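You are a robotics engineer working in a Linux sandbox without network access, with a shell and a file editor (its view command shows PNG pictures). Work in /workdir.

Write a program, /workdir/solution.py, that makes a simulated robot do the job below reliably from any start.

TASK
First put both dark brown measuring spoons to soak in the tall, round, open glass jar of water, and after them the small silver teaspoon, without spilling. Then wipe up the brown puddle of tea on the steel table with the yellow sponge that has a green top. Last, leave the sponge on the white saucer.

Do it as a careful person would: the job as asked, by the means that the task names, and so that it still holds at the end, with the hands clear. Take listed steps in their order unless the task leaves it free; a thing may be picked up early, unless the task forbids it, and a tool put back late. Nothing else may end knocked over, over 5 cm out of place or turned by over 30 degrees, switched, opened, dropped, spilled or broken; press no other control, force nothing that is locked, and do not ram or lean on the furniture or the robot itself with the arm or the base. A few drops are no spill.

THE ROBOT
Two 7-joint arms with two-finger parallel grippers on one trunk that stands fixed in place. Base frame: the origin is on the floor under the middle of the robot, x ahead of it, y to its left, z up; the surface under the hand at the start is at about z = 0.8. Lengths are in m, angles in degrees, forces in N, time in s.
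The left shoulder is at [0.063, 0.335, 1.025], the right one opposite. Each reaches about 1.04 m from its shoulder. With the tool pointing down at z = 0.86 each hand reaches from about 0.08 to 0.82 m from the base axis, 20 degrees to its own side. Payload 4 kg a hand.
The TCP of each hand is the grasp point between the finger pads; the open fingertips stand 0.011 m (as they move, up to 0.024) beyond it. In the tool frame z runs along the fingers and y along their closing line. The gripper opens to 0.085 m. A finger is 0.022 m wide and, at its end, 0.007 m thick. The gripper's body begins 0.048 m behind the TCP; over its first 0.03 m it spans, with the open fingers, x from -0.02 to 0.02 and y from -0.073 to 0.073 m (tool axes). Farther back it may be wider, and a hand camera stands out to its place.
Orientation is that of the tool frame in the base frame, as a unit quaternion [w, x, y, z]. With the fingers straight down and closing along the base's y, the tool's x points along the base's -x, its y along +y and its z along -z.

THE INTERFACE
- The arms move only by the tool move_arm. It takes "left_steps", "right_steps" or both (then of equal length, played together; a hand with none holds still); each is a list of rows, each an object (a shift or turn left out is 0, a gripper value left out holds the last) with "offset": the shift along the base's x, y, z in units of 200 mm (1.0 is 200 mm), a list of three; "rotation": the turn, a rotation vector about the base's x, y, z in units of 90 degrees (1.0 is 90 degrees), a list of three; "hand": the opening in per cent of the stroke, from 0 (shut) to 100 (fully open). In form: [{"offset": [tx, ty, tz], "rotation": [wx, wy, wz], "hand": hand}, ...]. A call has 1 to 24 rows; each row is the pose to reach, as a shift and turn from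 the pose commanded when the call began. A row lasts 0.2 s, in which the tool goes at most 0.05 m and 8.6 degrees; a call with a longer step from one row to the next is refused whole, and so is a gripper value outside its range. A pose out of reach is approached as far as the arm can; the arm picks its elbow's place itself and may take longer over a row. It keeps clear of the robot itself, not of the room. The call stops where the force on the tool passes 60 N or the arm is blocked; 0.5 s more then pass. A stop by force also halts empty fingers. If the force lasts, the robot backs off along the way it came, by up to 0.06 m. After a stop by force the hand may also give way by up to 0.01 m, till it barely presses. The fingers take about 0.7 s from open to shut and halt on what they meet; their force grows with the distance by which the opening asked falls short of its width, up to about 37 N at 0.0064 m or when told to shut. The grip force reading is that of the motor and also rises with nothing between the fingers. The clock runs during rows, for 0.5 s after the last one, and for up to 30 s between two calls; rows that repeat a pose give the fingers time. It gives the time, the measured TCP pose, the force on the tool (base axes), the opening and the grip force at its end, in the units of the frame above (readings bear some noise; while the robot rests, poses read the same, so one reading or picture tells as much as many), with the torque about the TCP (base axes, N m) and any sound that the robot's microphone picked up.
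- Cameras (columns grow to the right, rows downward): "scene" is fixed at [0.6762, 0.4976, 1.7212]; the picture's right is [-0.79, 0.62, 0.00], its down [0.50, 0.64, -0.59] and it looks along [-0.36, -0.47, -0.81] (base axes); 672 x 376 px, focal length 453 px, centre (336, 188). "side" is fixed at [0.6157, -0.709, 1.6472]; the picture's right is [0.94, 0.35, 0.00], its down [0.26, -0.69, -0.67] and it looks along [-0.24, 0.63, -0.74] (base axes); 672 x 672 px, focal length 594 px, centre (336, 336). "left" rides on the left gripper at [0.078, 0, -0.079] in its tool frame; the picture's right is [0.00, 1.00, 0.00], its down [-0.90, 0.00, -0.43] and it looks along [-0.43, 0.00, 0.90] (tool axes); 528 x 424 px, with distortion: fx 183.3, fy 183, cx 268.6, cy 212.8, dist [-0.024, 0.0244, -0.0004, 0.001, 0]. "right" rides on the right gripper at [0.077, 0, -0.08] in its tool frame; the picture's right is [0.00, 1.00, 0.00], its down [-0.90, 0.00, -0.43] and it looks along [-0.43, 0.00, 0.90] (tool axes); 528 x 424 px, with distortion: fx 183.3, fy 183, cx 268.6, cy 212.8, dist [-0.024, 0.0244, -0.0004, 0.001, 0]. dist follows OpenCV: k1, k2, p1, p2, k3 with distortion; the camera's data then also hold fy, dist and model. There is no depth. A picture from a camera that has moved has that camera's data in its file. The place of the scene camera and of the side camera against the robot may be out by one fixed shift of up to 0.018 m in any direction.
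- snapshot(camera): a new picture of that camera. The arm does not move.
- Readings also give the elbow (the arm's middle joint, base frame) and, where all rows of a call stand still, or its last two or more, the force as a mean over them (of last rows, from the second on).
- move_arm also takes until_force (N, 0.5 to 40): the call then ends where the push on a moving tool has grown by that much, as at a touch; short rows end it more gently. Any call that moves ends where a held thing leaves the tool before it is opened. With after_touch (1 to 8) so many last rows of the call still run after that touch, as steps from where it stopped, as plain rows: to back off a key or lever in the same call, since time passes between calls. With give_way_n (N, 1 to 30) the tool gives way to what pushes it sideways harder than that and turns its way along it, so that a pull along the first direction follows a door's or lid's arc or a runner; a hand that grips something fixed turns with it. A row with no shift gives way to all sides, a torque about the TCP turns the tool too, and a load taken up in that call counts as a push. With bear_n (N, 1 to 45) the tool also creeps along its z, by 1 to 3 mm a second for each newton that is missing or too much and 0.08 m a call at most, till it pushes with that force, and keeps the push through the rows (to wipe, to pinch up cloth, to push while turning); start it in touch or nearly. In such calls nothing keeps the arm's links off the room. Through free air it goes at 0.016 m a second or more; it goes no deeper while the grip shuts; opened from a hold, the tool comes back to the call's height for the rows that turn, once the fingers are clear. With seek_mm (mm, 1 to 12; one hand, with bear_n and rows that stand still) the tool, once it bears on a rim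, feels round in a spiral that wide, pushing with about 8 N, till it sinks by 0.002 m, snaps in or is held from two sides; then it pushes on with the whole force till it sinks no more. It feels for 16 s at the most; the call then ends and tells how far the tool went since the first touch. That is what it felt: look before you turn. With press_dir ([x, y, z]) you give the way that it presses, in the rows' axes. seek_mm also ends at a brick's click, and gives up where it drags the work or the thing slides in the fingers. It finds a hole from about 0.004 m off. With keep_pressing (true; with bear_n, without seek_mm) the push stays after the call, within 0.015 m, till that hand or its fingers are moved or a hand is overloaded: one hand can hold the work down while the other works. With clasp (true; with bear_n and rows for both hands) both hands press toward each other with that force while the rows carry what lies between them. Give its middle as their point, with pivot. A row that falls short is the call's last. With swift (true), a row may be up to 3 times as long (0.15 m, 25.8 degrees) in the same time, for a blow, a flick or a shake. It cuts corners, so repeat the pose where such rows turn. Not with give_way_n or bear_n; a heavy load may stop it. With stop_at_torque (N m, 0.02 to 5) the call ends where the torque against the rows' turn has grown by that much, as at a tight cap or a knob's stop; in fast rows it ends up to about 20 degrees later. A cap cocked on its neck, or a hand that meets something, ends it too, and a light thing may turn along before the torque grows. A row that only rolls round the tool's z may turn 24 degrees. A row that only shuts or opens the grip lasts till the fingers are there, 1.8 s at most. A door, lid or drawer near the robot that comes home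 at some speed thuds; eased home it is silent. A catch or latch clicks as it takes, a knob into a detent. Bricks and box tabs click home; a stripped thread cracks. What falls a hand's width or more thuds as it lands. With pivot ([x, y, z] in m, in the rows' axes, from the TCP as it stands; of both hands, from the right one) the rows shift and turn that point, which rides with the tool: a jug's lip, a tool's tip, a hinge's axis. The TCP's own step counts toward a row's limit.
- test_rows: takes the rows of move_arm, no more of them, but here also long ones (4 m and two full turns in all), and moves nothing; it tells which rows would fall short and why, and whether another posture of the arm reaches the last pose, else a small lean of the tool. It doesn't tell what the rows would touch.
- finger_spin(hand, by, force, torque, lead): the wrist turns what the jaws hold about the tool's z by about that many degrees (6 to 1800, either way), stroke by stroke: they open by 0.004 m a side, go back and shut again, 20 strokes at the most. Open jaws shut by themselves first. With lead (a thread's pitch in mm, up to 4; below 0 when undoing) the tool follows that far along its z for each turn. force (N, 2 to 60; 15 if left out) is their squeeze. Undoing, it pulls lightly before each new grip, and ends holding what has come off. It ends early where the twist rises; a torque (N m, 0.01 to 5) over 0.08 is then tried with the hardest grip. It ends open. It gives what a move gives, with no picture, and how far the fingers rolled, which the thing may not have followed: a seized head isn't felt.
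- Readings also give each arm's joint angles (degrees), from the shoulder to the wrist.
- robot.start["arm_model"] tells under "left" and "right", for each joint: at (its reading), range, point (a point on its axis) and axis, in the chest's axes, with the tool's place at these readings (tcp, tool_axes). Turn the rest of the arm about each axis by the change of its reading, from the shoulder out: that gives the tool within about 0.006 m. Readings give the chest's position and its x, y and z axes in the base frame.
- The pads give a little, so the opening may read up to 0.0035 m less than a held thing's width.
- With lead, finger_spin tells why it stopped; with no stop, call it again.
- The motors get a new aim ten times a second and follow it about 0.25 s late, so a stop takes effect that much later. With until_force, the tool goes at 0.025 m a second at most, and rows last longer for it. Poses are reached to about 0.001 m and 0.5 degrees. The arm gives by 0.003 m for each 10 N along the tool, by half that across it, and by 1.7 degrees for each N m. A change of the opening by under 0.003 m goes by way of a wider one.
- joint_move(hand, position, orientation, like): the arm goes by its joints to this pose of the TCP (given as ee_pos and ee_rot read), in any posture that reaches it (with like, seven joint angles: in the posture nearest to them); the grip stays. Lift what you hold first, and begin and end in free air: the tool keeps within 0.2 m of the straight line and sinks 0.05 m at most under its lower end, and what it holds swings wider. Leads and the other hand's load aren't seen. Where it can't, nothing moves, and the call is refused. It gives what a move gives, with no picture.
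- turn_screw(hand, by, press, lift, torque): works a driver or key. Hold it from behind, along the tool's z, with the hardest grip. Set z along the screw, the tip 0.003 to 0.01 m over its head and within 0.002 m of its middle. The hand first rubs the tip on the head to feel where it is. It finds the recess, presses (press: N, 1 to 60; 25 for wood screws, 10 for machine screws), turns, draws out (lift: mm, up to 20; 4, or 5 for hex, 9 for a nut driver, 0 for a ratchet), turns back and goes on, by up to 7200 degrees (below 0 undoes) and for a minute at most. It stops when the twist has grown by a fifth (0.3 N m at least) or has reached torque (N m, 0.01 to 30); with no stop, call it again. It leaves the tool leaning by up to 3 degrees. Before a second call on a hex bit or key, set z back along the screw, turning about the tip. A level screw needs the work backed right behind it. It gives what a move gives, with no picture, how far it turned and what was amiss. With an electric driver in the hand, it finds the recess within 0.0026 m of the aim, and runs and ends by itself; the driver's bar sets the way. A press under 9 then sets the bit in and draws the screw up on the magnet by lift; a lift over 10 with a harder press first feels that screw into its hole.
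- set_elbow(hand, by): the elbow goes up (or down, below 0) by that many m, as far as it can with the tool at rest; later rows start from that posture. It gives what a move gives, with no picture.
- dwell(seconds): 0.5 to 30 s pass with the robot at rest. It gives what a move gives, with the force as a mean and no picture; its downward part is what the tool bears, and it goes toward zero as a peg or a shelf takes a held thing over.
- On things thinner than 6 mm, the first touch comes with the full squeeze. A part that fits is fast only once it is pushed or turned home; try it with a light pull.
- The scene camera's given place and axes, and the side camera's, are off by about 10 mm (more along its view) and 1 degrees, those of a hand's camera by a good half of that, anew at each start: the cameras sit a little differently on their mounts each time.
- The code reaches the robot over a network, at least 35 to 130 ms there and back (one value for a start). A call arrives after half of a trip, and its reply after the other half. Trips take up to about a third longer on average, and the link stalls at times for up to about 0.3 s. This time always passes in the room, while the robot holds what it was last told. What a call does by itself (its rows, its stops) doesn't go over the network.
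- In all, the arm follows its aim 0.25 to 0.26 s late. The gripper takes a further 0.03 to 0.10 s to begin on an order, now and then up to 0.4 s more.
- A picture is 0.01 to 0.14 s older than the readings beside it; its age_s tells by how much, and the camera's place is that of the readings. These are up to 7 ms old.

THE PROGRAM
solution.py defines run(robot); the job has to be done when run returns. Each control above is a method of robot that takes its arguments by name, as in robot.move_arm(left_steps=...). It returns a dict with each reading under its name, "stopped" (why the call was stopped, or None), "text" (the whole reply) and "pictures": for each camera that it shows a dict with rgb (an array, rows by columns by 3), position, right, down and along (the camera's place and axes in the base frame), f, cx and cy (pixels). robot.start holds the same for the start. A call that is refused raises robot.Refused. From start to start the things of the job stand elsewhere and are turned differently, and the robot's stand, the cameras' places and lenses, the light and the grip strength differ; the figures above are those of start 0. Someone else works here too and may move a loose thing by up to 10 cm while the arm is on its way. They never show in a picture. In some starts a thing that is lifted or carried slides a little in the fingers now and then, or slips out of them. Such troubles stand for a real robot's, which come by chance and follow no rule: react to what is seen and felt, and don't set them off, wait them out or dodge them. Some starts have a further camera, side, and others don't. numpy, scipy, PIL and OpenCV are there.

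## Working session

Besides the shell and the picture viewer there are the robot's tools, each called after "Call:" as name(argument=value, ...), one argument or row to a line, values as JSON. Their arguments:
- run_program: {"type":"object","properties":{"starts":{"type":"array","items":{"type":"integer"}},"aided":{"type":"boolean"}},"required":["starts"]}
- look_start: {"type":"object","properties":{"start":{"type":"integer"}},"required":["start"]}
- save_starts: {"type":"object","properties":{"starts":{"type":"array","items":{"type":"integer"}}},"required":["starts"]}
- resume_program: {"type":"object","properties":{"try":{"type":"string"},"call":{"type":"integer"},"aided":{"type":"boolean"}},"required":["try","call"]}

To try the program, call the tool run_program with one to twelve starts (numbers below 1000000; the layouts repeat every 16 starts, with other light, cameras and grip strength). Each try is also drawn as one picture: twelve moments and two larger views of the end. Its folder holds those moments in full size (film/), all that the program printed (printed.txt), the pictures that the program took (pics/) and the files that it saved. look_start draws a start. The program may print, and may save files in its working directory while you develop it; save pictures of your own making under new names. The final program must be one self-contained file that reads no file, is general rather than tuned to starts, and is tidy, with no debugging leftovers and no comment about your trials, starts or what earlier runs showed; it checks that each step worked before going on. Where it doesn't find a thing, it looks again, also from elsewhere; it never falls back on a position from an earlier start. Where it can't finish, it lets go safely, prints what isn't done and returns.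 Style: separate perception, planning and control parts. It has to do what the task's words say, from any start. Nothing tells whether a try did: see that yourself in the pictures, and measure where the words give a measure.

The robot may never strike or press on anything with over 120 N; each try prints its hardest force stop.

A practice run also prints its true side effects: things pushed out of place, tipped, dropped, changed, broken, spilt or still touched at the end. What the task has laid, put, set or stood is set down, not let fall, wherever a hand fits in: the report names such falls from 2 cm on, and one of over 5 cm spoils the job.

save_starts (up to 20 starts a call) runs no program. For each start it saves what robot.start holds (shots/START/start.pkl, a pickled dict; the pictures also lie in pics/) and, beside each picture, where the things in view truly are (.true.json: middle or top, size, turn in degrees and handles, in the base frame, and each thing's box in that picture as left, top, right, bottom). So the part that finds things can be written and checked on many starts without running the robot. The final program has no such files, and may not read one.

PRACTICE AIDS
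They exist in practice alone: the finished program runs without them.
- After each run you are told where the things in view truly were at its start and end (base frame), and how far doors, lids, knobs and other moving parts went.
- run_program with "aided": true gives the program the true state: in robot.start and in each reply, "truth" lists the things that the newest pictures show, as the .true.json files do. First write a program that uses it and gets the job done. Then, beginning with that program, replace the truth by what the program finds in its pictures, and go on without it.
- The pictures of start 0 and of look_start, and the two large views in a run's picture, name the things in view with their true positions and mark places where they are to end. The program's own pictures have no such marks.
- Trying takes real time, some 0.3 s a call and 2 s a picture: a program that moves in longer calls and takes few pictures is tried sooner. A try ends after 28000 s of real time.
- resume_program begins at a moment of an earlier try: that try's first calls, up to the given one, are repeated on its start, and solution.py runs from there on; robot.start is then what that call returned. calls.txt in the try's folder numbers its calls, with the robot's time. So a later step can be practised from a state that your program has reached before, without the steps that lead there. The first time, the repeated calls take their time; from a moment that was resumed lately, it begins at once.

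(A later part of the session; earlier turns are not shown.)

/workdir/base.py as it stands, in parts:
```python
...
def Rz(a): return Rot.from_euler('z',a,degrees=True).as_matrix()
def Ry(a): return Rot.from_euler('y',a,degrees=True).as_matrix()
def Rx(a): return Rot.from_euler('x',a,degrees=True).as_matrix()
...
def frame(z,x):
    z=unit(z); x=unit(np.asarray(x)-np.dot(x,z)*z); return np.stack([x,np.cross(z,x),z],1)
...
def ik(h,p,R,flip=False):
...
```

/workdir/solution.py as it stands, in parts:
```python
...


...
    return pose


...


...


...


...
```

View /workdir/v/a.png

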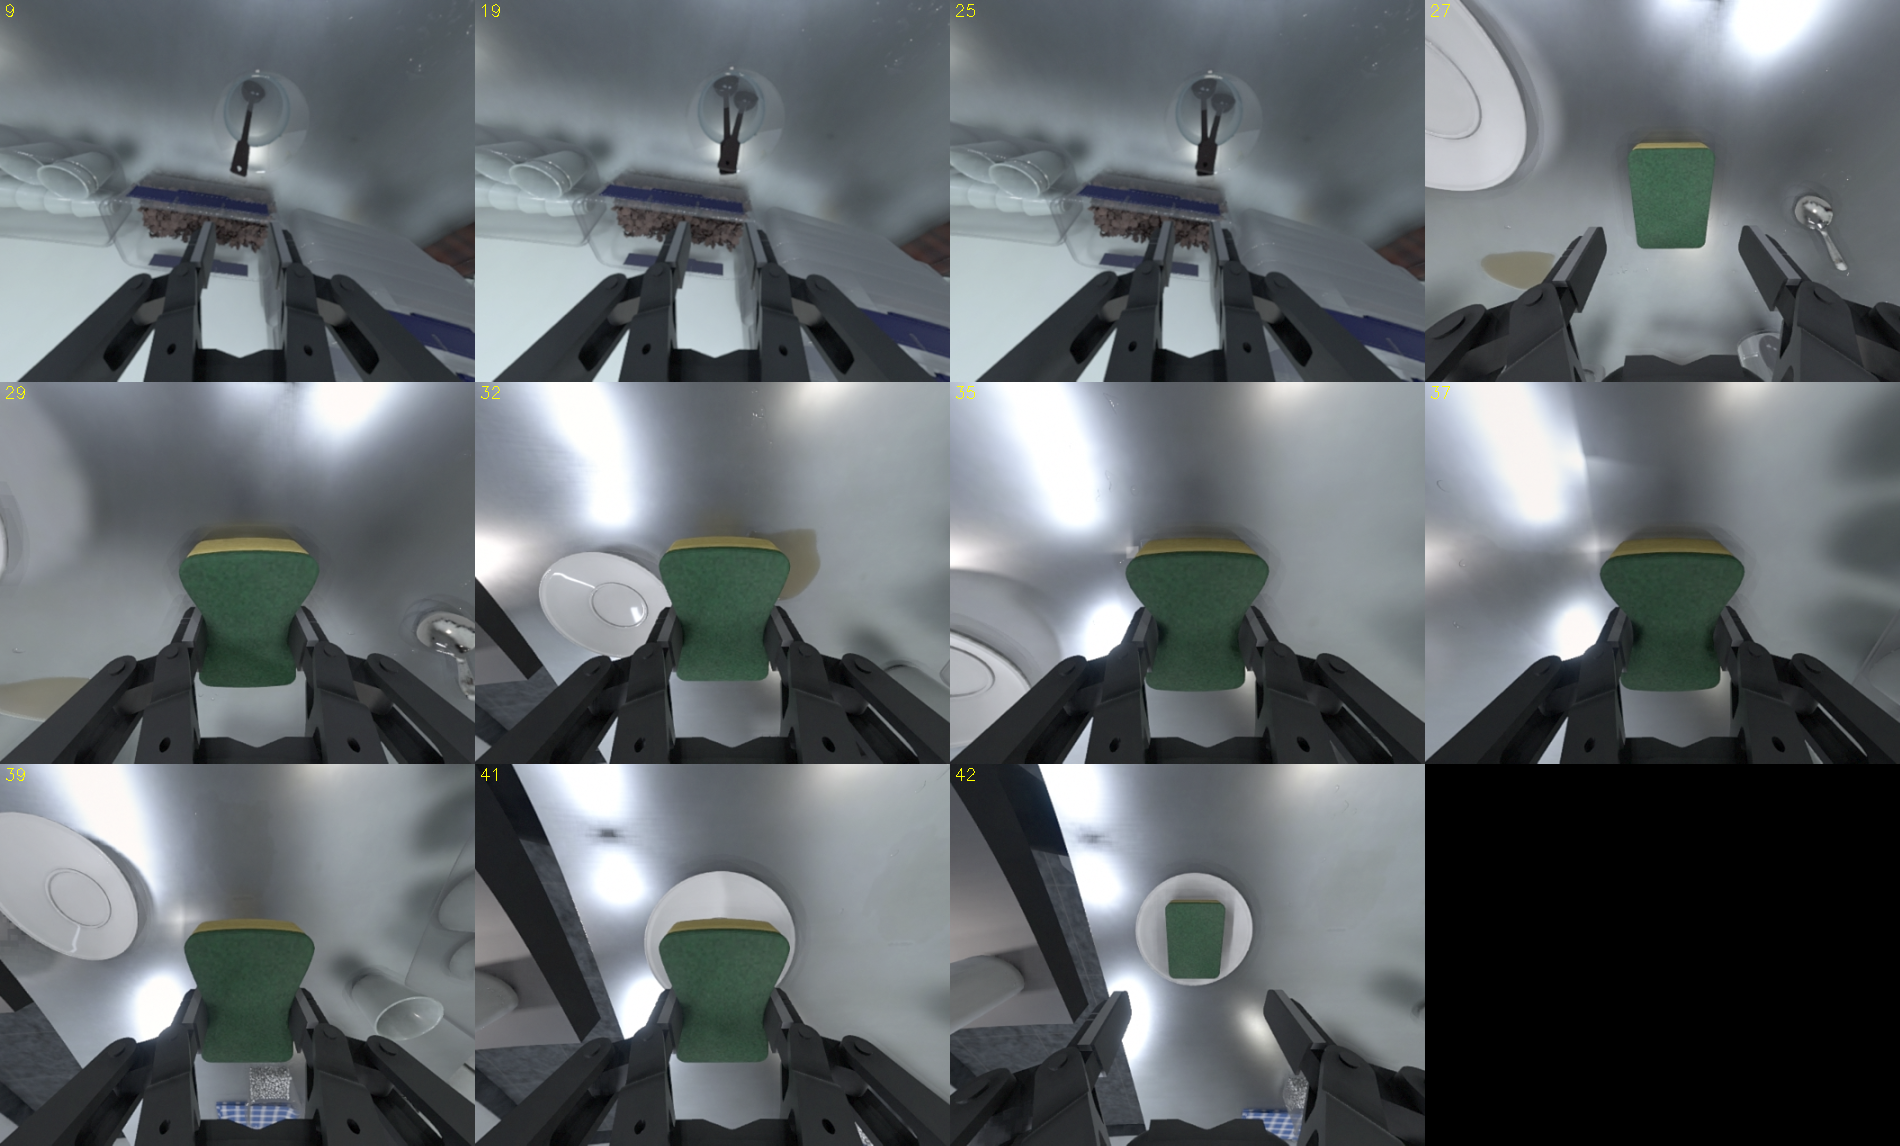

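```bash
mkdir -p /workdir/src; cd /workdir
cat > src/a_head.py <<'EOF'
"""Soak three spoons in the jar, wipe up the tea, leave the sponge on the saucer.

Parts: geometry and kinematics, perception, planning, control, the job.
Lengths are in metres and angles in degrees, all in the robot's base frame.
"""
import itertools
from dataclasses import dataclass, field

import cv2
import numpy as np
from scipy import ndimage, optimize
from scipy.spatial.transform import Rotation

TABLE_Z = 0.80

EOF
cat > src/b_kin.py <<'EOF'

# ======================================================================================
# Geometry and kinematics
#
# A pose is [x, y, z, yaw, pitch, roll]. With all angles zero the fingers point down and
# the hand camera is on the robot's side. A positive pitch swings the fingers toward the
# yaw's direction, so that the camera comes to lie underneath. The yaw is not wrapped.
# ======================================================================================

MIRROR = {"left": -1, "right": 1}
UPPER_ARM, FOREARM, WRIST_TO_TCP = 0.4208, 0.3143, 0.3095
JOINT_LOW = np.array([-150, -110, -1, 14, -158, 20, -158])
JOINT_HIGH = np.array([150, 110, 1, 140, 158, 113, 158])
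CAMERA_IN_TOOL = np.array([0.077, 0.0, -0.08])
FULL_OPENING = 0.085


def turn(axis, angle):
    """Rotation matrices about a base axis (0, 1, 2), for any array of angles."""
    angle = np.radians(angle)
    i, j = (axis + 1) % 3, (axis + 2) % 3
    matrix = np.zeros(np.shape(angle) + (3, 3))
    matrix[..., axis, axis] = 1
    matrix[..., i, i] = matrix[..., j, j] = np.cos(angle)
    matrix[..., j, i] = np.sin(angle)
    matrix[..., i, j] = -np.sin(angle)
    return matrix


def tool_axes(pose):
    pose = np.asarray(pose, float)
    return turn(2, pose[..., 3]) @ turn(0, pose[..., 5]) @ turn(1, 180 - pose[..., 4])


def heading(angle):
    angle = np.radians(angle)
    return np.stack([np.cos(angle), np.sin(angle)], -1)


def bearing(vector):
    vector = np.asarray(vector)
    return np.degrees(np.arctan2(vector[..., 1], vector[..., 0]))


def wrap(angle, period=360):
    return (angle + period / 2) % period - period / 2


def distance(a, b):
    return np.linalg.norm(np.asarray(a)[..., :2] - np.asarray(b)[..., :2], axis=-1)


def pose_placing(point_in_tool, point, yaw, pitch=0.0, roll=0.0):
    """The pose that brings a point fixed to the tool to a point in the room."""
    pose = np.array([0, 0, 0, yaw, pitch, roll], float)
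    pose[:3] = np.asarray(point) - tool_axes(pose) @ point_in_tool
    return pose


def shifted(pose, dx=0.0, dy=0.0, dz=0.0):
    return pose + np.array([dx, dy, dz, 0, 0, 0])


def at_height(pose, z):
    return shifted(pose, dz=z - pose[2])


def shoulder(side):
    return np.array([0.06, -0.33 * MIRROR[side], 1.0247])


def joint_angles(side, poses):
    """Inverse kinematics with the elbow straight up; NaN where a pose is out of reach."""
    poses = np.atleast_2d(poses)
    axes = tool_axes(poses)
    wrist = poses[:, :3] - WRIST_TO_TCP * axes[:, :, 2] - shoulder(side)
    reach = np.linalg.norm(wrist, axis=1)
    with np.errstate(invalid="ignore"):
        elbow = 180 - np.degrees(np.arccos((UPPER_ARM**2 + FOREARM**2 - reach**2) / (2 * UPPER_ARM * FOREARM)))
        lift = np.degrees(np.arccos(wrist[:, 2] / reach)
                          - np.arccos((UPPER_ARM**2 + reach**2 - FOREARM**2) / (2 * UPPER_ARM * reach)))
    swing = bearing(wrist)
    rest = np.swapaxes(turn(2, swing) @ turn(1, lift + elbow), 1, 2) @ axes @ turn(2, 180)
    first = np.degrees(np.arctan2(rest[:, 1, 2], rest[:, 0, 2]))
    bend = np.degrees(np.arccos(np.clip(rest[:, 2, 2], -1, 1)))
    last = np.degrees(np.arctan2(rest[:, 2, 1], -rest[:, 2, 0]))
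    sign = MIRROR[side]
    return np.stack([sign * swing, lift, 0 * lift, elbow, -sign * first, bend, -sign * last], 1)


def joint_margin(side, path):
    """Degrees left to the nearest joint limit along a path; negative if it can't be followed."""
    angles = joint_angles(side, path)
    if np.isnan(angles).any() or (len(angles) > 1 and np.abs(np.diff(angles, axis=0)).max() > 30):
        return -99.0
    return float(np.delete(np.minimum(angles - JOINT_LOW, JOINT_HIGH - angles), 2, axis=1).min())


def path_lengths(waypoints, step, turn_step):
    """Running length of a path, counted in steps of the given size."""
    change = np.diff(waypoints, axis=0)
    size = np.maximum(np.linalg.norm(change[:, :3], axis=1) / step,
                      np.linalg.norm(change[:, 3:], axis=1) / turn_step)
    return np.concatenate([[0], np.cumsum(size + 1e-9)])


def poses_along(waypoints, lengths, at):
    return np.stack([np.interp(at, lengths, column) for column in np.asarray(waypoints).T], 1)


def sample_path(waypoints, step=0.02, turn_step=6.0):
    lengths = path_lengths(waypoints, step, turn_step)
    return poses_along(waypoints, lengths, np.union1d(np.arange(0, lengths[-1], 1.0), lengths))

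EOF
cat > src/e_ctl.py <<'EOF'

# ======================================================================================
# Control
# ======================================================================================

class Setback(Exception):
    """A step did not work out; the scene has to be looked at again."""


class Arm:
    """Moves one arm through poses and keeps its latest readings."""

    MAX_ROWS = 20

    def __init__(self, robot, side):
        self.robot, self.side = robot, side
        self.reply = robot.start

    def reading(self, name):
        return self.reply[f"{self.side}_{name}"]

    @property
    def opening(self):
        return self.reading("opening")

    @property
    def axes(self):
        w, x, y, z = self.reading("ee_rot")
        return Rotation.from_quat([x, y, z, w]).as_matrix()

    @property
    def pose(self):
        position = np.array(self.reading("ee_pos"), float)
        yaw, roll, pitch = Rotation.from_matrix(self.axes @ turn(1, 180)).as_euler("ZXY", degrees=True)
        swing = bearing(position - WRIST_TO_TCP * self.axes[:, 2] - shoulder(self.side))
        rough_yaw = swing - MIRROR[self.side] * 180 + MIRROR[self.side] * self.reading("joint angles")[6]
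        return np.array([*position, rough_yaw + wrap(yaw - rough_yaw), -pitch, roll])

    def play(self, poses, opening=None, **options):
        """One call of move_arm. Returns why it was stopped, or None."""
        poses = np.atleast_2d(poses)
        offsets = (poses[:, :3] - self.pose[:3]) / 0.2
        turns = Rotation.from_matrix(tool_axes(poses) @ self.axes.T).as_rotvec(degrees=True) / 90
        rows = [{"offset": offset.tolist(), "rotation": rotation.tolist()} for offset, rotation in zip(offsets, turns)]
        if opening is not None:
            rows[0]["hand"] = float(np.clip(100 * opening / FULL_OPENING, 0, 100))
        self.reply = self.robot.move_arm(**{f"{self.side}_steps": rows}, **options)
        return self.reply["stopped"]

    def follow(self, waypoints, step=0.04, turn_step=8.0, opening=None, **options):
        """Goes through the waypoints, easing in and out. Returns why it was stopped, or None."""
        waypoints = np.vstack([self.pose, waypoints])
        lengths = path_lengths(waypoints, step, turn_step)
        calls = int(np.ceil(lengths[-1] / (self.MAX_ROWS - 2)))
        for begin, end in itertools.pairwise(np.linspace(0, lengths[-1], calls + 1)):
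            rows = np.arange(int(np.ceil(end - begin)) + 2)
            speed = np.minimum(np.minimum(rows + 1, rows[::-1] + 1) / 3, 1)
            poses = poses_along(waypoints, lengths, begin + (end - begin) * np.cumsum(speed) / speed.sum())
            stopped = self.play(poses, opening, **options)
            if stopped:
                return stopped
            if not self.is_at(poses[-1], 0.008, 3.0) and "bear_n" not in options:
                return "the arm fell short"
            opening = None
        return None

    def is_at(self, pose, tolerance, turn_tolerance):
        turned = np.degrees(Rotation.from_matrix(tool_axes(pose) @ self.axes.T).magnitude())
        return np.linalg.norm(pose[:3] - self.pose[:3]) < tolerance and turned < turn_tolerance

    def set_opening(self, opening):
        percent = float(np.clip(100 * opening / FULL_OPENING, 0, 100))
        self.reply = self.robot.move_arm(**{f"{self.side}_steps": [{"hand": percent}]})

    def rest(self, seconds=0.5):
        self.reply = self.robot.dwell(seconds=seconds)

EOF
cat > src/x_collect.py <<'EOF'
import pickle,time
def run(robot):
    t0=time.time()
    L,R=Arm(robot,'left'),Arm(robot,'right'); log=[]
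    def snap(c,tag,a):
        r=robot.snapshot(camera=c); T=r['truth']; T=T['things'] if isinstance(T,dict) else T
        log.append(dict(cam=c,tag=tag,pic=r['pictures'][c],truth=T,read={k:v for k,v in a.reply.items() if k not in('pictures','text','truth')}))
        return T
    def go(a,w,**k):
        w=np.atleast_2d(np.array(w,float)); m=joint_margin(a.side,sample_path(np.vstack([a.pose,w])))
        s=a.follow(w,**k); print(a.side,np.round(w[-1],3),'m',round(m),s,np.round(a.pose-w[-1],4),a.reading('joint angles'),np.round(joint_angles(a.side,w[-1])[0]),a.reply['time'],round(time.time()-t0))
    for c,p in robot.start['pictures'].items():
        log.append(dict(cam=c,tag='start',pic=p,read={k:v for k,v in robot.start.items() if k not in('pictures','text','truth')}))
    seen={}
    def note(T):
        for t in T: seen[(t['name'],round(t['centre'][1],2) if 'meas' in t['name'] else 0)]=t
    go(R,[0.45,-0.22,1.12,-60,0,0]); note(snap('right','s',R))
    go(R,[0.58,-0.10,1.10,-180,-10,0]); note(snap('right','s',R))
    go(R,[0.40,-0.36,1.10,-180,0,0]); note(snap('right','s',R))
    go(L,[0.45,0.25,1.12,60,0,0]); note(snap('left','s',L))
    go(L,[0.60,0.22,1.10,180,-10,0]); note(snap('left','s',L))
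    go(L,[0.38,0.42,1.10,180,0,0]); note(snap('left','s',L))
    go(L,[0.36,0.12,1.10,180,0,0]); note(snap('left','s',L))
    note(snap('scene','s',L))
    get=lambda n:[t for k,t in seen.items() if n in k[0]][0]
    J=get('jar')['centre']; az=float(bearing(np.array(J)-shoulder('left')))
    for d,pt in((0.32,-15),(0.32,-35)):
        go(L,pose_placing(CAMERA_IN_TOOL+[0,0,d],[J[0],J[1],0.86],az+180,pt)); snap('left','jar',L)
    t=get('teaspoon'); c=np.array(t['centre'])
    p=pose_placing(CAMERA_IN_TOOL+[0,0,0.19],[c[0],c[1],0.8],180,0)
    go(L,[at_height(L.pose,1.08),at_height(p,1.08),p]); snap('left','tea',L)
    go(L,[at_height(L.pose,1.0)]); snap('left','tea',L)
    print(robot.test_rows(left_steps=[dict(offset=[0,0,0.2],rotation=[0,0,1.9]),dict(offset=[0,0,0.2],rotation=[0,0,2.5]),dict(offset=[3,0,0.2],rotation=[0,0,0])]))
    pickle.dump(log,open('log.pkl','wb'))
EOF
cat src/a_head.py src/b_kin.py src/e_ctl.py src/x_collect.py > solution.py
python3 -c "
from solution import *
import base
p=np.array([0.5,0.2,1.0,50,30,10.])
print(np.abs(tool_axes(p)-base.Rz(50)@base.Rx(10)@base.Ry(-30)@base.DOWN).max())
for s in('left','right'):print(joint_angles(s,p),base.ik(s,p[:3],tool_axes(p)))
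for s,p in(('right',[0.45,-0.22,1.12,-60,0,0]),('right',[0.58,-0.10,1.10,-180,-10,0]),('right',[0.40,-0.36,1.10,-180,0,0]),('left',[0.45,0.25,1.12,60,0,0]),('left',[0.60,0.22,1.10,180,-10,0]),('left',[0.38,0.42,1.10,180,0,0]),('left',[0.36,0.12,1.10,180,0,0])):print(np.round(joint_angles(s,p)))
for J in([.805,.2],[.502,-.013],[.539,.283],[.727,-.009]):
  az=float(bearing(np.array(J)-shoulder('left')[:2]))
  for d,pt in((0.32,-15),(0.32,-35)):
    p=pose_placing(CAMERA_IN_TOOL+[0,0,d],[J[0],J[1],0.86],az+180,pt);print(np.round(p,3),np.round(joint_angles('left',p)))
"
```

```text
1.1102230246251565e-16
[[36.51005722 26.20158416  0.         89.90359102 31.83648959 74.46548123
  84.55012982]] [36.51005722 26.20158416  0.         89.90359102 31.83648959 74.46548123
 84.55012982]
[[  45.40481548   34.78135634    0.           74.9972502   -16.58077786
    41.73314635 -168.47433975]] [  45.40481548   34.78135634    0.           74.9972502   -16.58077786
   41.73314635 -168.47433975]
[[ 16.  12.   0.  79.   0.  89. 104.]]
[[ 26.  29.   0.  58.   4.  83. -26.]]
[[-5.  4.  0. 92.  0. 84.  5.]]
[[ 12.  12.   0.  80.   0.  89. 108.]]
[[ 13.  26.   0.  64.   2.  81. -13.]]
[[-16.   3.   0.  94.   0.  84.  16.]]
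[[ 35.   7.   0.  89.  -0.  84. -35.]]
[  0.671   0.223   1.072 170.102 -15.      0.   ] [[10. 32.  0. 59. -0. 73.  0.]]
[  0.607   0.235   1.012 170.102 -35.      0.   ] [[ 10.  15.   0. 106.  -0.  23.   0.]]
[ 3.94000e-01  7.10000e-02  1.07200e+00  1.42188e+02 -1.50000e+01
  0.00000e+00] [[38.  5.  0. 98.  0. 62. -0.]]
[ 3.43000e-01  1.10000e-01  1.01200e+00  1.42188e+02 -3.50000e+01
  0.00000e+00] [[ 38. -11.  -0. 134.   0.  22.  -0.]]
[  0.403   0.296   1.072 174.396 -15.      0.   ] [[  6.  -6.  -0. 109.  -0.  62.   0.]]
[  0.339   0.303   1.012 174.396 -35.      0.   ] [[  6. -25.  -0. 142.  -0.  29.   0.]]
[ 6.05000e-01  5.30000e-02  1.07200e+00  1.53058e+02 -1.50000e+01
  0.00000e+00] [[27. 31.  0. 61.  0. 72. -0.]]
[ 5.48000e-01  8.20000e-02  1.01200e+00  1.53058e+02 -3.50000e+01
  0.00000e+00] [[ 27.  14.   0. 108.   0.  23.  -0.]]
```

```bash
cd /workdir; sed -i 's/(0.32,-35)/(0.30,-28)/' src/x_collect.py; cat src/a_head.py src/b_kin.py src/e_ctl.py src/x_collect.py > solution.py
```

```text
(no output)
```

Call:
run_program(
  starts=[0,1,2,3,4,5,6,7,8,9,10,11],
  aided=true,
)

```text
start 0: the program ran to its end; ended at 31 s after 24 calls; force stops 0; side effects: none; picture: runs/007_start0/film.png
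truly, at the start (base frame, m): measuring spoon middle [0.372, 0.199, 0.803], turned 0.0 degrees; glass storage jar middle [0.686, 0.18, 0.882], turned -151.0 degrees; measuring spoon middle [0.369, 0.128, 0.803], turned 0.0 degrees; teaspoon middle [0.321, 0.294, 0.807], turned 62.0 degrees; sponge middle [0.298, -0.138, 0.816]; saucer middle [0.382, -0.373, 0.81], turned -66.0 degrees
truly, at the end (base frame, m): measuring spoon middle [0.372, 0.199, 0.803], turned 0.0 degrees; glass storage jar middle [0.686, 0.18, 0.882], turned -151.0 degrees; measuring spoon middle [0.369, 0.128, 0.803], turned 0.0 degrees; teaspoon middle [0.321, 0.294, 0.807], turned 62.0 degrees; sponge middle [0.298, -0.138, 0.816]; saucer middle [0.382, -0.373, 0.81], turned -66.0 degrees; rock sugar tub middle [0.65, -0.56, 0.835], turned -87.0 degrees
truly, parts that move: front handle of the herb box turns from 0 (shut) to 95 (open) degrees: 0 at the start, 0 to 0 on the way, 0 at the end
-01 1.1e+00 1.8e+02 0.0e+00 0.0e+00] m 29 None [ 0.000e+00  2.000e-04 -1.200e-03 -2.292e-01  2.000e-04 -1.146e-01] [46.0, 7.1, 13.0, 89.2, -1.5, 83.9, -32.7] [ 35.   7.   0.  89.  -0.  84. -35.] 22.0 40
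left [  0.553   0.212   1.072 166.525 -15.      0.   ] m 29 None [ 0.0012 -0.0009  0.0011  0.3535  0.0489  0.2485] [29.0, 16.7, 21.6, 84.4, -8.1, 65.2, 6.6] [13. 16.  0. 84. -0. 64.  0.] 24.3 45
left [  0.519   0.22    1.018 166.525 -28.      0.   ] m 13 None [-0.0017  0.0011 -0.0009 -0.1169  0.1581 -0.0565] [31.4, 6.7, 20.4, 112.5, -5.7, 33.4, 5.9] [ 13.   7.   0. 112.  -0.  33.   0.] 25.8 48
left [  0.244   0.294   0.91  180.      0.      0.   ] m 0 None [ 2.200e-03 -9.000e-04  6.000e-04 -1.000e-04 -1.146e-01  1.146e-01] [31.9, -5.2, 19.8, 140.3, 2.3, 44.4, -13.9] [ 11.  -4.  -0. 140.  -0.  44. -11.] 29.4 55
left [ 2.46e-01  2.93e-01  1.00e+00  1.80e+02 -1.15e-01  1.15e-01] m 0 None [-0.0029  0.001   0.0011 -0.0008 -0.3438  0.1146] [34.4, -15.9, 17.5, 127.7, 5.0, 67.2, -19.6] [ 11. -14.  -0. 127.  -0.  67. -11.] 31.1 58
{'stopped': None, 'text': 'left hand would fall short: row 3 (row 3: joint 1 at its end (1 is at the shoulder); short by 0.128 m and 48.0 degrees; no clear posture reaches the last pose from here)', 'left hand would fall short': 'row 3 (row 3: joint 1 at its end (1 is at the shoulder); short by 0.128 m and 48.0 degrees; no clear posture reaches the last pose from here)', 'truth': [{'name': 'measuring spoon', 'centre': [0.372, 0.199, 0.803], 'size': [0.19, 0.039, 0.022], 'yaw': 0.0, 'tilt': 6, 'foot_top_z': [0.782, 0.824]}, {'name': 'glass storage jar', 'centre': [0.686, 0.18, 0.882], 'size': [0.1, 0.1, 0.164], 'yaw': -151.0, 'tilt': 0, 'foot_top_z': [0.8, 0.964]}, {'name': 'measuring spoon', 'centre': [0.369, 0.128, 0.803], 'size': [0.19, 0.039, 0.022], 'yaw': 0.0, 'tilt': 6, 'foot_top_z': [0.782, 0.824]}, {'name': 'teaspoon', 'centre': [0.321, 0.294, 0.807], 'size': [0.14, 0.029, 0.014], 'yaw': 62.0, 'tilt': 0, 'foot_top_z': [0.8, 0.814], 'handles': [[0.312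, 0.277, 0.807]]}, {'name': 'sponge', 'centre': [0.298, -0.138, 0.816], 'corners': [[0.335, -0.098, 0.803], [0.275, -0.089, 0.803], [0.261, -0.178, 0.829], [0.321, -0.187, 0.803]], 'top_z': 0.832}, {'name': 'saucer', 'centre': [0.382, -0.373, 0.81], 'size': [0.15, 0.148, 0.02], 'yaw': -66.0, 'tilt': 0, 'foot_top_z': [0.8, 0.82]}, {'name': 'rock sugar tub', 'centre': [0.65, -0.56, 0.835], 'size': [0.107, 0.107, 0.07], 'yaw': -87.0, 'tilt': 0, 'foot_top_z': [0.8, 0.87]}], 'pictures': {}}

start 1: the program ran to its end; ended at 32 s after 24 calls; force stops 0; side effects: none; picture: runs/007_start1/film.png
truly, at the start (base frame, m): measuring spoon middle [0.373, 0.199, 0.803], turned 0.0 degrees; glass storage jar middle [0.502, -0.013, 0.882], turned 173.0 degrees; measuring spoon middle [0.37, 0.128, 0.803], turned 0.0 degrees; teaspoon middle [0.392, 0.393, 0.807], turned 129.0 degrees; sponge middle [0.513, 0.152, 0.816]; saucer middle [0.438, -0.464, 0.81], turned -74.0 degrees
truly, at the end (base frame, m): measuring spoon middle [0.373, 0.199, 0.803], turned 0.0 degrees; glass storage jar middle [0.502, -0.013, 0.882], turned 173.0 degrees; measuring spoon middle [0.37, 0.128, 0.803], turned 0.0 degrees; teaspoon middle [0.392, 0.393, 0.807], turned 129.0 degrees; sponge middle [0.513, 0.152, 0.816]; saucer middle [0.438, -0.464, 0.81], turned -74.0 degrees; soaking tub middle [0.407, 0.705, 0.847], turned -89.0 degrees; rock sugar tub middle [0.65, -0.56, 0.835], turned -87.0 degrees
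truly, parts that move: front handle of the herb box turns from 0 (shut) to 95 (open) degrees: 0 at the start, 0 to 0 on the way, 0 at the end
1.50000e+01
  0.00000e+00] m 29 None [-0.0007  0.0012  0.0008 -0.0777  0.0671 -0.0241] [22.6, 5.6, -16.5, 97.9, 2.1, 61.8, -1.6] [38.  5.  0. 98.  0. 62. -0.] 24.9 46
left [ 3.67000e-01  9.20000e-02  1.01800e+00  1.42188e+02 -2.80000e+01
  0.00000e+00] m 13 None [ 7.000e-04 -1.000e-03 -1.000e-04 -1.649e-01  1.213e-01 -5.080e-02] [20.7, -3.8, -15.8, 122.8, -2.8, 33.0, 3.3] [ 38.  -4.  -0. 123.   0.  33.  -0.] 26.4 50
left [  0.315   0.393   0.91  180.      0.      0.   ] m 10 None [ 2.000e-04  4.000e-04 -1.000e-04  2.290e-01  1.141e-01 -2.294e-01] [-1.7, 5.6, 13.4, 130.0, -1.6, 44.7, 15.9] [-14.   6.   0. 130.   0.  45.  14.] 30.3 56
left [ 3.15000e-01  3.93000e-01  1.00000e+00  1.80229e+02  1.14000e-01
 -2.29000e-01] m 10 None [-1.000e-04  1.100e-03  4.000e-04  5.000e-04 -2.292e-01  5.000e-04] [-0.9, -3.3, 12.7, 118.7, 1.0, 64.4, 12.9] [-14.  -3.  -0. 118.   0.  65.  13.] 32.1 60
{'stopped': None, 'text': 'left hand would fall short: row 3 (row 3: joint 1, 6 at its end (1 is at the shoulder); short by 0.216 m and 81.0 degrees; no clear posture reaches the last pose from here)', 'left hand would fall short': 'row 3 (row 3: joint 1, 6 at its end (1 is at the shoulder); short by 0.216 m and 81.0 degrees; no clear posture reaches the last pose from here)', 'truth': [{'name': 'measuring spoon', 'centre': [0.373, 0.199, 0.803], 'size': [0.19, 0.039, 0.022], 'yaw': 0.0, 'tilt': 6, 'foot_top_z': [0.782, 0.824]}, {'name': 'glass storage jar', 'centre': [0.502, -0.013, 0.882], 'size': [0.1, 0.1, 0.164], 'yaw': 173.0, 'tilt': 0, 'foot_top_z': [0.8, 0.964]}, {'name': 'measuring spoon', 'centre': [0.37, 0.128, 0.803], 'size': [0.19, 0.039, 0.022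], 'yaw': 0.0, 'tilt': 6, 'foot_top_z': [0.782, 0.824]}, {'name': 'teaspoon', 'centre': [0.392, 0.393, 0.807], 'size': [0.14, 0.029, 0.014], 'yaw': 129.0, 'tilt': 0, 'foot_top_z': [0.8, 0.814], 'handles': [[0.405, 0.378, 0.807]]}, {'name': 'sponge', 'centre': [0.513, 0.152, 0.816], 'corners': [[0.545, 0.195, 0.817], [0.485, 0.198, 0.803], [0.481, 0.108, 0.803], [0.541, 0.106, 0.803]], 'top_z': 0.832}, {'name': 'saucer', 'centre': [0.438, -0.464, 0.81], 'size': [0.15, 0.148, 0.02], 'yaw': -74.0, 'tilt': 0, 'foot_top_z': [0.8, 0.82]}, {'name': 'soaking tub', 'centre': [0.407, 0.705, 0.847], 'size': [0.183, 0.272, 0.094], 'yaw': -89.0, 'tilt': 0, 'foot_top_z': [0.8, 0.894]}, {'name': 'rock sugar tub', 'centre': [0.65, -0.56, 0.835], 'size': [0.107, 0.107, 0.07], 'yaw': -87.0, 'tilt': 0, 'foot_top_z': [0.8, 0.87]}], 'pictures': {}}

start 2: the program ran to its end; ended at 33 s after 24 calls; force stops 0; side effects: none; picture: runs/007_start2/film.png
truly, at the start (base frame, m): measuring spoon middle [0.422, 0.199, 0.803], turned 0.0 degrees; glass storage jar middle [0.726, 0.331, 0.882], turned -95.0 degrees; measuring spoon middle [0.419, 0.128, 0.803], turned 0.0 degrees; teaspoon middle [0.416, 0.455, 0.807], turned -89.0 degrees; sponge middle [0.348, -0.073, 0.816]; saucer middle [0.375, -0.381, 0.81], turned -90.0 degrees
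truly, at the end (base frame, m): measuring spoon middle [0.422, 0.199, 0.803], turned 0.0 degrees; glass storage jar middle [0.726, 0.331, 0.882], turned -95.0 degrees; measuring spoon middle [0.419, 0.128, 0.803], turned 0.0 degrees; teaspoon middle [0.416, 0.455, 0.807], turned -89.0 degrees; sponge middle [0.348, -0.073, 0.816]; saucer middle [0.375, -0.381, 0.81], turned -90.0 degrees; soaking tub middle [0.457, 0.705, 0.847], turned -89.0 degrees; rock sugar tub middle [0.7, -0.56, 0.835], turned -87.0 degrees
truly, parts that move: front handle of the herb box turns from 0 (shut) to 95 (open) degrees: 0 at the start, 0 to 0 on the way, 0 at the end; front handle of the second large storage box turns from 0 (shut) to 95 (open) degrees: 0 at the start, 0 to 0 on the way, 0 at the end; front handle of the first large storage box turns from 0 (shut) to 95 (open) degrees: 0 at the start, 0 to 0 on the way, 0 at the end

left [  0.59    0.331   1.072 180.086 -15.      0.   ] m 29 None [ 1.700e-03  8.000e-04 -2.000e-04 -3.428e-01  1.812e-01  1.976e-01] [-7.0, 20.2, -9.5, 79.1, 3.7, 66.2, -2.4] [-0. 19.  0. 80. -0. 66. -0.] 25.3 56
left [  0.555   0.331   1.018 180.086 -28.      0.   ] m 14 None [-7.000e-04 -1.000e-04  1.600e-03 -3.060e-02 -1.280e-01  2.502e-01] [-8.9, 10.0, -9.9, 108.0, 3.1, 34.0, -2.7] [ -0.  10.   0. 108.  -0.  34.   0.] 26.8 60
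left [  0.339   0.455   0.91  180.      0.      0.   ] m 14 None [ 2.000e-04 -4.000e-04 -8.000e-04  3.438e-01 -3.000e-04 -1.146e-01] [-25.4, 11.0, -1.4, 123.2, 0.5, 45.8, 23.4] [-24.  11.   0. 123.   0.  46.  24.] 30.6 68
left [ 3.39000e-01  4.55000e-01  1.00000e+00  1.80344e+02 -0.00000e+00
 -1.15000e-01] m 17 None [-0.0007  0.0004  0.0007 -0.0002  0.1142 -0.1149] [-25.2, 2.9, -1.1, 112.5, 0.3, 64.5, 23.7] [-24.   3.   0. 113.   0.  64.  24.] 32.3 73
{'stopped': None, 'text': 'left hand would fall short: row 3 (row 3: joint 4, 6 at its end (1 is at the shoulder); short by 0.231 m and 86.0 degrees; no clear posture reaches the last pose from here)', 'left hand would fall short': 'row 3 (row 3: joint 4, 6 at its end (1 is at the shoulder); short by 0.231 m and 86.0 degrees; no clear posture reaches the last pose from here)', 'truth': [{'name': 'measuring spoon', 'centre': [0.422, 0.199, 0.803], 'size': [0.19, 0.039, 0.022], 'yaw': 0.0, 'tilt': 6, 'foot_top_z': [0.782, 0.824]}, {'name': 'glass storage jar', 'centre': [0.726, 0.331, 0.882], 'size': [0.1, 0.1, 0.164], 'yaw': -95.0, 'tilt': 0, 'foot_top_z': [0.8, 0.964]}, {'name': 'measuring spoon', 'centre': [0.419, 0.128, 0.803], 'size': [0.19, 0.039, 0.022], 'yaw': 0.0, 'tilt': 6, 'foot_top_z': [0.782, 0.824]}, {'name': 'teaspoon', 'centre': [0.416, 0.455, 0.807], 'size': [0.14, 0.029, 0.014], 'yaw': -89.0, 'tilt': 0, 'foot_top_z': [0.8, 0.814], 'handles': [[0.416, 0.474, 0.807]]}, {'name': 'sponge', 'centre': [0.348, -0.073, 0.816], 'corners': [[0.4, -0.088, 0.817], [0.342, -0.019, 0.803], [0.296, -0.058, 0.817], [0.354, -0.127, 0.829]], 'top_z': 0.832}, {'name': 'saucer', 'centre': [0.375, -0.381, 0.81], 'size': [0.15, 0.148, 0.02], 'yaw': -90.0, 'tilt': 0, 'foot_top_z': [0.8, 0.82]}, {'name': 'soaking tub', 'centre': [0.457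, 0.705, 0.847], 'size': [0.183, 0.272, 0.094], 'yaw': -89.0, 'tilt': 0, 'foot_top_z': [0.8, 0.894]}, {'name': 'rock sugar tub', 'centre': [0.7, -0.56, 0.835], 'size': [0.107, 0.107, 0.07], 'yaw': -87.0, 'tilt': 0, 'foot_top_z': [0.8, 0.87]}], 'pictures': {}}

start 3: the program ran to its end; ended at 31 s after 24 calls; force stops 0; side effects: none; picture: runs/007_start3/film.png
truly, at the start (base frame, m): measuring spoon middle [0.422, 0.149, 0.803], turned 0.0 degrees; glass storage jar middle [0.695, 0.229, 0.882], turned 52.0 degrees; measuring spoon middle [0.419, 0.078, 0.803], turned 0.0 degrees; teaspoon middle [0.461, 0.465, 0.807], turned -108.0 degrees; sponge middle [0.466, -0.032, 0.816]; saucer middle [0.444, -0.228, 0.81], turned 109.0 degrees
truly, at the end (base frame, m): measuring spoon middle [0.422, 0.149, 0.803], turned 0.0 degrees; glass storage jar middle [0.695, 0.229, 0.882], turned 52.0 degrees; measuring spoon middle [0.419, 0.078, 0.803], turned 0.0 degrees; teaspoon middle [0.461, 0.465, 0.807], turned -108.0 degrees; sponge middle [0.466, -0.032, 0.816]; saucer middle [0.444, -0.228, 0.81], turned 109.0 degrees; soaking tub middle [0.457, 0.655, 0.847], turned -89.0 degrees
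truly, parts that move: front handle of the herb box turns from 0 (shut) to 95 (open) degrees: 0 at the start, 0 to 0 on the way, 0 at the end
0e+00] m 29 None [-9.000e-04 -1.300e-03  2.000e-04  3.438e-01  3.438e-01 -1.000e-03] [34.9, 7.5, 0.1, 88.4, -0.2, 84.4, -35.2] [ 35.   7.   0.  89.  -0.  84. -35.] 21.9 42
left [  0.56    0.25    1.072 170.963 -15.      0.   ] m 29 None [-0.      0.0022 -0.0001 -0.0999  0.0119 -0.0447] [16.3, 16.1, 10.6, 84.8, -4.0, 64.5, 4.0] [ 9. 16.  0. 84. -0. 64.  0.] 24.6 47
left [  0.526   0.256   1.018 170.963 -28.      0.   ] m 13 None [-3.000e-04 -1.400e-03  2.000e-04 -8.610e-02 -2.176e-01  7.200e-02] [17.5, 6.7, 9.6, 112.2, -2.9, 33.0, 2.8] [  9.   7.   0. 112.  -0.  33.   0.] 26.0 50
left [  0.384   0.465   0.91  180.      0.      0.   ] m 13 None [ 2.000e-04  9.000e-04 -1.100e-03  1.146e-01  2.292e-01 -2.000e-04] [-4.8, 16.7, 22.6, 116.2, -8.4, 48.7, 32.0] [-23.  16.   0. 116.   0.  48.  23.] 29.6 56
left [  0.384   0.466   1.    180.115   0.229  -0.   ] m 24 None [-5.000e-04 -5.000e-04  4.000e-04  0.000e+00 -2.292e-01  2.000e-04] [-2.9, 8.8, 23.3, 106.3, -3.8, 65.6, 27.4] [-23.   9.   0. 105.   0.  66.  23.] 31.3 60
{'stopped': None, 'text': 'left hand would fall short: row 3 (row 3: joint 4, 6 at its end (1 is at the shoulder); short by 0.281 m and 105.0 degrees; no clear posture reaches the last pose from here)', 'left hand would fall short': 'row 3 (row 3: joint 4, 6 at its end (1 is at the shoulder); short by 0.281 m and 105.0 degrees; no clear posture reaches the last pose from here)', 'truth': [{'name': 'measuring spoon', 'centre': [0.422, 0.149, 0.803], 'size': [0.19, 0.039, 0.022], 'yaw': 0.0, 'tilt': 6, 'foot_top_z': [0.782, 0.824]}, {'name': 'glass storage jar', 'centre': [0.695, 0.229, 0.882], 'size': [0.1, 0.1, 0.164], 'yaw':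 52.0, 'tilt': 0, 'foot_top_z': [0.8, 0.964]}, {'name': 'measuring spoon', 'centre': [0.419, 0.078, 0.803], 'size': [0.19, 0.039, 0.022], 'yaw': 0.0, 'tilt': 6, 'foot_top_z': [0.782, 0.824]}, {'name': 'teaspoon', 'centre': [0.461, 0.465, 0.807], 'size': [0.14, 0.029, 0.014], 'yaw': -108.0, 'tilt': 0, 'foot_top_z': [0.8, 0.814], 'handles': [[0.467, 0.483, 0.807]]}, {'name': 'sponge', 'centre': [0.466, -0.032, 0.816], 'corners': [[0.518, -0.045, 0.803], [0.498, 0.011, 0.803], [0.414, -0.018, 0.817], [0.434, -0.075, 0.803]], 'top_z': 0.832}, {'name': 'saucer', 'centre': [0.444, -0.228, 0.81], 'size': [0.15, 0.148, 0.02], 'yaw': 109.0, 'tilt': 0, 'foot_top_z': [0.8, 0.82]}, {'name': 'soaking tub', 'centre': [0.457, 0.655, 0.847], 'size': [0.183, 0.272, 0.094], 'yaw': -89.0, 'tilt': 0, 'foot_top_z': [0.8, 0.894]}], 'pictures': {}}

start 4: the program ran to its end; ended at 32 s after 24 calls; force stops 0; side effects: none; picture: runs/007_start4/film.png
truly, at the start (base frame, m): measuring spoon middle [0.473, 0.249, 0.803], turned 0.0 degrees; glass storage jar middle [0.6, 0.05, 0.882], turned 64.0 degrees; measuring spoon middle [0.47, 0.178, 0.803], turned 0.0 degrees; teaspoon middle [0.423, 0.37, 0.807], turned -13.0 degrees; sponge middle [0.393, 0.058, 0.816]; saucer middle [0.456, -0.202, 0.81], turned 23.0 degrees
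truly, at the end (base frame, m): measuring spoon middle [0.473, 0.249, 0.803], turned 0.0 degrees; glass storage jar middle [0.6, 0.05, 0.882], turned 64.0 degrees; measuring spoon middle [0.47, 0.178, 0.803], turned 0.0 degrees; teaspoon middle [0.423, 0.37, 0.807], turned -13.0 degrees; sponge middle [0.393, 0.058, 0.816]; saucer middle [0.456, -0.202, 0.81], turned 23.0 degrees; soaking tub middle [0.507, 0.755, 0.847], turned -89.0 degrees
truly, parts that move: front handle of the herb box turns from 0 (shut) to 95 (open) degrees: 0 at the start, 0 to 0 on the way, 0 at the end
9  0.      0.1146  0.    ] [27.8, 7.8, -8.1, 88.4, 1.1, 84.0, -36.0] [ 35.   7.   0.  89.  -0.  84. -35.] 22.5 41
left [ 4.79000e-01  1.13000e-01  1.07200e+00  1.52592e+02 -1.50000e+01
  0.00000e+00] m 29 None [ 0.0011  0.0005  0.0002 -0.152   0.1714  0.1508] [19.9, 12.1, -8.9, 90.0, 2.2, 63.2, -1.6] [27. 12.  0. 91.  0. 63. -0.] 24.5 46
left [ 4.48000e-01  1.29000e-01  1.01800e+00  1.52592e+02 -2.80000e+01
  0.00000e+00] m 13 None [-8.000e-04  1.000e-04  5.000e-04 -4.400e-03  1.297e-01 -7.900e-03] [18.2, 2.6, -9.3, 116.6, 0.8, 32.9, -0.6] [ 27.   2.   0. 117.   0.  33.  -0.] 26.1 49
left [  0.346   0.37    0.91  180.      0.      0.   ] m 13 None [-3.000e-04 -3.000e-04  2.000e-04 -2.290e-01 -1.141e-01 -2.294e-01] [3.4, 8.6, 12.8, 126.2, -2.4, 45.3, 11.1] [ -8.   9.   0. 126.   0.  45.   8.] 29.9 55
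left [ 3.46000e-01  3.70000e-01  1.00000e+00  1.79771e+02 -1.14000e-01
 -2.29000e-01] m 14 None [ 0.0005 -0.0015  0.0008  0.0002 -0.1146 -0.0002] [4.5, 0.2, 12.3, 115.3, 0.2, 64.3, 7.9] [ -8.   1.   0. 115.   0.  64.   8.] 31.9 60
{'stopped': None, 'text': 'left hand would fall short: row 3 (row 3: joint 1, 6 at its end (1 is at the shoulder); short by 0.238 m and 89.0 degrees; no clear posture reaches the last pose from here)', 'left hand would fall short': 'row 3 (row 3: joint 1, 6 at its end (1 is at the shoulder); short by 0.238 m and 89.0 degrees; no clear posture reaches the last pose from here)', 'truth': [{'name': 'measuring spoon', 'centre': [0.473, 0.249, 0.803], 'size': [0.19, 0.039, 0.022], 'yaw': 0.0, 'tilt': 6, 'foot_top_z': [0.782, 0.824]}, {'name': 'glass storage jar', 'centre': [0.6, 0.05, 0.882], 'size': [0.1, 0.1, 0.164], 'yaw': 64.0, 'tilt': 0, 'foot_top_z': [0.8, 0.964]}, {'name': 'measuring spoon', 'centre': [0.47, 0.178, 0.803], 'size': [0.19, 0.039, 0.022], 'yaw': 0.0, 'tilt': 6, 'foot_top_z': [0.782, 0.824]}, {'name': 'teaspoon', 'centre': [0.423, 0.37, 0.807], 'size': [0.14, 0.029, 0.014], 'yaw': -13.0, 'tilt': 0, 'foot_top_z': [0.8, 0.814], 'handles': [[0.404, 0.374, 0.807]]}, {'name': 'sponge', 'centre': [0.393, 0.058, 0.816], 'corners': [[0.447, 0.061, 0.803], [0.411, 0.109, 0.803], [0.339, 0.055, 0.817], [0.375, 0.007, 0.803]], 'top_z': 0.832}, {'name': 'saucer', 'centre': [0.456, -0.202, 0.81], 'size': [0.15, 0.148, 0.02], 'yaw': 23.0, 'tilt': 0, 'foot_top_z': [0.8, 0.82]}, {'name': 'soaking tub', 'centre': [0.507, 0.755, 0.847], 'size': [0.183, 0.272, 0.094], 'yaw': -89.0, 'tilt': 0, 'foot_top_z': [0.8, 0.894]}], 'pictures': {}}

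start 5: the program ran to its end; ended at 31 s after 24 calls; force stops 0; side effects: none; picture: runs/007_start5/film.png
truly, at the start (base frame, m): measuring spoon middle [0.423, 0.149, 0.803], turned 0.0 degrees; glass storage jar middle [0.539, 0.283, 0.882], turned -155.0 degrees; measuring spoon middle [0.42, 0.078, 0.803], turned 0.0 degrees; teaspoon middle [0.376, 0.276, 0.807], turned -172.0 degrees; sponge middle [0.417, -0.056, 0.816]; saucer middle [0.418, -0.415, 0.81], turned 133.0 degrees
truly, at the end (base frame, m): measuring spoon middle [0.423, 0.149, 0.803], turned 0.0 degrees; glass storage jar middle [0.539, 0.283, 0.882], turned -155.0 degrees; measuring spoon middle [0.42, 0.078, 0.803], turned 0.0 degrees; teaspoon middle [0.376, 0.276, 0.807], turned -172.0 degrees; sponge middle [0.417, -0.056, 0.816]; saucer middle [0.418, -0.415, 0.81], turned 133.0 degrees; soaking tub middle [0.457, 0.655, 0.847], turned -89.0 degrees
truly, parts that move: front handle of the herb box turns from 0 (shut) to 95 (open) degrees: 0 at the start, 0 to 0 on the way, 0 at the end
+00 1.8e+02 0.0e+00 0.0e+00] m 29 None [ 1.000e-03  0.000e+00 -5.000e-04  3.449e-01  5.736e-01  2.275e-01] [25.7, 8.1, -10.1, 88.0, 0.9, 84.4, -36.1] [ 35.   7.   0.  89.  -0.  84. -35.] 22.4 42
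left [  0.403   0.296   1.072 174.396 -15.      0.   ] m 29 None [ 0.0005  0.0005  0.0011  0.0569  0.0399 -0.0344] [10.1, -5.7, 4.2, 108.9, 0.7, 61.8, -0.6] [  6.  -6.  -0. 109.  -0.  62.   0.] 24.7 47
left [  0.369   0.3     1.018 174.396 -28.      0.   ] m 8 None [-0.0007 -0.0008 -0.0003 -0.2887 -0.1529 -0.0598] [11.6, -16.7, 4.5, 132.6, 3.2, 35.9, -3.3] [  6. -16.  -0. 132.  -0.  36.   0.] 26.1 50
left [  0.299   0.276   0.91  180.      0.      0.   ] m 8 None [ 3.000e-04 -1.000e-04 -1.500e-03  0.000e+00  0.000e+00 -1.146e-01] [11.0, 3.8, -1.6, 132.3, 0.2, 43.9, -12.8] [ 13.   4.   0. 132.  -0.  44. -13.] 29.2 55
left [ 2.99e-01  2.76e-01  1.00e+00  1.80e+02  0.00e+00 -1.15e-01] m 8 None [-0.0008  0.0006  0.0006  0.     -0.2292  0.1146] [10.7, -5.6, -1.5, 120.7, -0.1, 64.7, -12.2] [ 13.  -5.  -0. 121.   0.  65. -13.] 30.9 59
{'stopped': None, 'text': 'left hand would fall short: row 3 (row 3: joint 1 at its end (1 is at the shoulder); short by 0.184 m and 69.0 degrees; no clear posture reaches the last pose from here)', 'left hand would fall short': 'row 3 (row 3: joint 1 at its end (1 is at the shoulder); short by 0.184 m and 69.0 degrees; no clear posture reaches the last pose from here)', 'truth': [{'name': 'measuring spoon', 'centre': [0.423, 0.149, 0.803], 'size': [0.19, 0.039, 0.022], 'yaw': 0.0, 'tilt': 6, 'foot_top_z': [0.782, 0.824]}, {'name': 'glass storage jar', 'centre': [0.539, 0.283, 0.882], 'size': [0.1, 0.1, 0.164], 'yaw': -155.0, 'tilt': 0, 'foot_top_z': [0.8, 0.964]}, {'name': 'measuring spoon', 'centre': [0.42, 0.078, 0.803], 'size': [0.19, 0.039, 0.022], 'yaw': 0.0, 'tilt': 6, 'foot_top_z': [0.782, 0.824]}, {'name': 'teaspoon', 'centre': [0.376, 0.276, 0.807], 'size': [0.14, 0.029, 0.014], 'yaw': -172.0, 'tilt': 0, 'foot_top_z': [0.8, 0.814], 'handles':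 [[0.395, 0.279, 0.807]]}, {'name': 'sponge', 'centre': [0.417, -0.056, 0.816], 'corners': [[0.461, -0.087, 0.803], [0.429, -0.004, 0.829], [0.373, -0.025, 0.803], [0.405, -0.109, 0.803]], 'top_z': 0.832}, {'name': 'saucer', 'centre': [0.418, -0.415, 0.81], 'size': [0.15, 0.148, 0.02], 'yaw': 133.0, 'tilt': 0, 'foot_top_z': [0.8, 0.82]}, {'name': 'soaking tub', 'centre': [0.457, 0.655, 0.847], 'size': [0.183, 0.272, 0.094], 'yaw': -89.0, 'tilt': 0, 'foot_top_z': [0.8, 0.894]}], 'pictures': {}}

start 6: the program ran to its end; ended at 31 s after 24 calls; force stops 0; side effects: none; picture: runs/007_start6/film.png
truly, at the start (base frame, m): measuring spoon middle [0.373, 0.199, 0.803], turned 0.0 degrees; glass storage jar middle [0.619, 0.288, 0.882], turned 142.0 degrees; measuring spoon middle [0.37, 0.128, 0.803], turned 0.0 degrees; teaspoon middle [0.302, 0.382, 0.807], turned -36.0 degrees; sponge middle [0.282, -0.172, 0.816]; saucer middle [0.314, -0.344, 0.81], turned 3.0 degrees
truly, at the end (base frame, m): measuring spoon middle [0.373, 0.199, 0.803], turned 0.0 degrees; glass storage jar middle [0.619, 0.288, 0.882], turned 142.0 degrees; measuring spoon middle [0.37, 0.128, 0.803], turned 0.0 degrees; teaspoon middle [0.302, 0.382, 0.807], turned -36.0 degrees; sponge middle [0.282, -0.172, 0.816]; saucer middle [0.314, -0.344, 0.81], turned 3.0 degrees; soaking tub middle [0.407, 0.705, 0.847], turned -89.0 degrees; rock sugar tub middle [0.65, -0.56, 0.835], turned -87.0 degrees
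truly, parts that move: front handle of the herb box turns from 0 (shut) to 95 (open) degrees: 0 at the start, 0 to 0 on the way, 0 at the end
98.7, -4.0, 62.2, 4.2] [ 4.  5.  0. 98.  0. 62. -0.] 24.1 55
left [  0.448   0.301   1.018 175.703 -28.      0.   ] m 13 None [ 8.000e-04 -1.000e-04 -5.000e-04 -1.779e-01  9.630e-02 -4.900e-02] [34.3, -5.4, 28.0, 123.9, 5.8, 33.0, -5.4] [  4.  -4.  -0. 123.   0.  33.  -0.] 25.5 59
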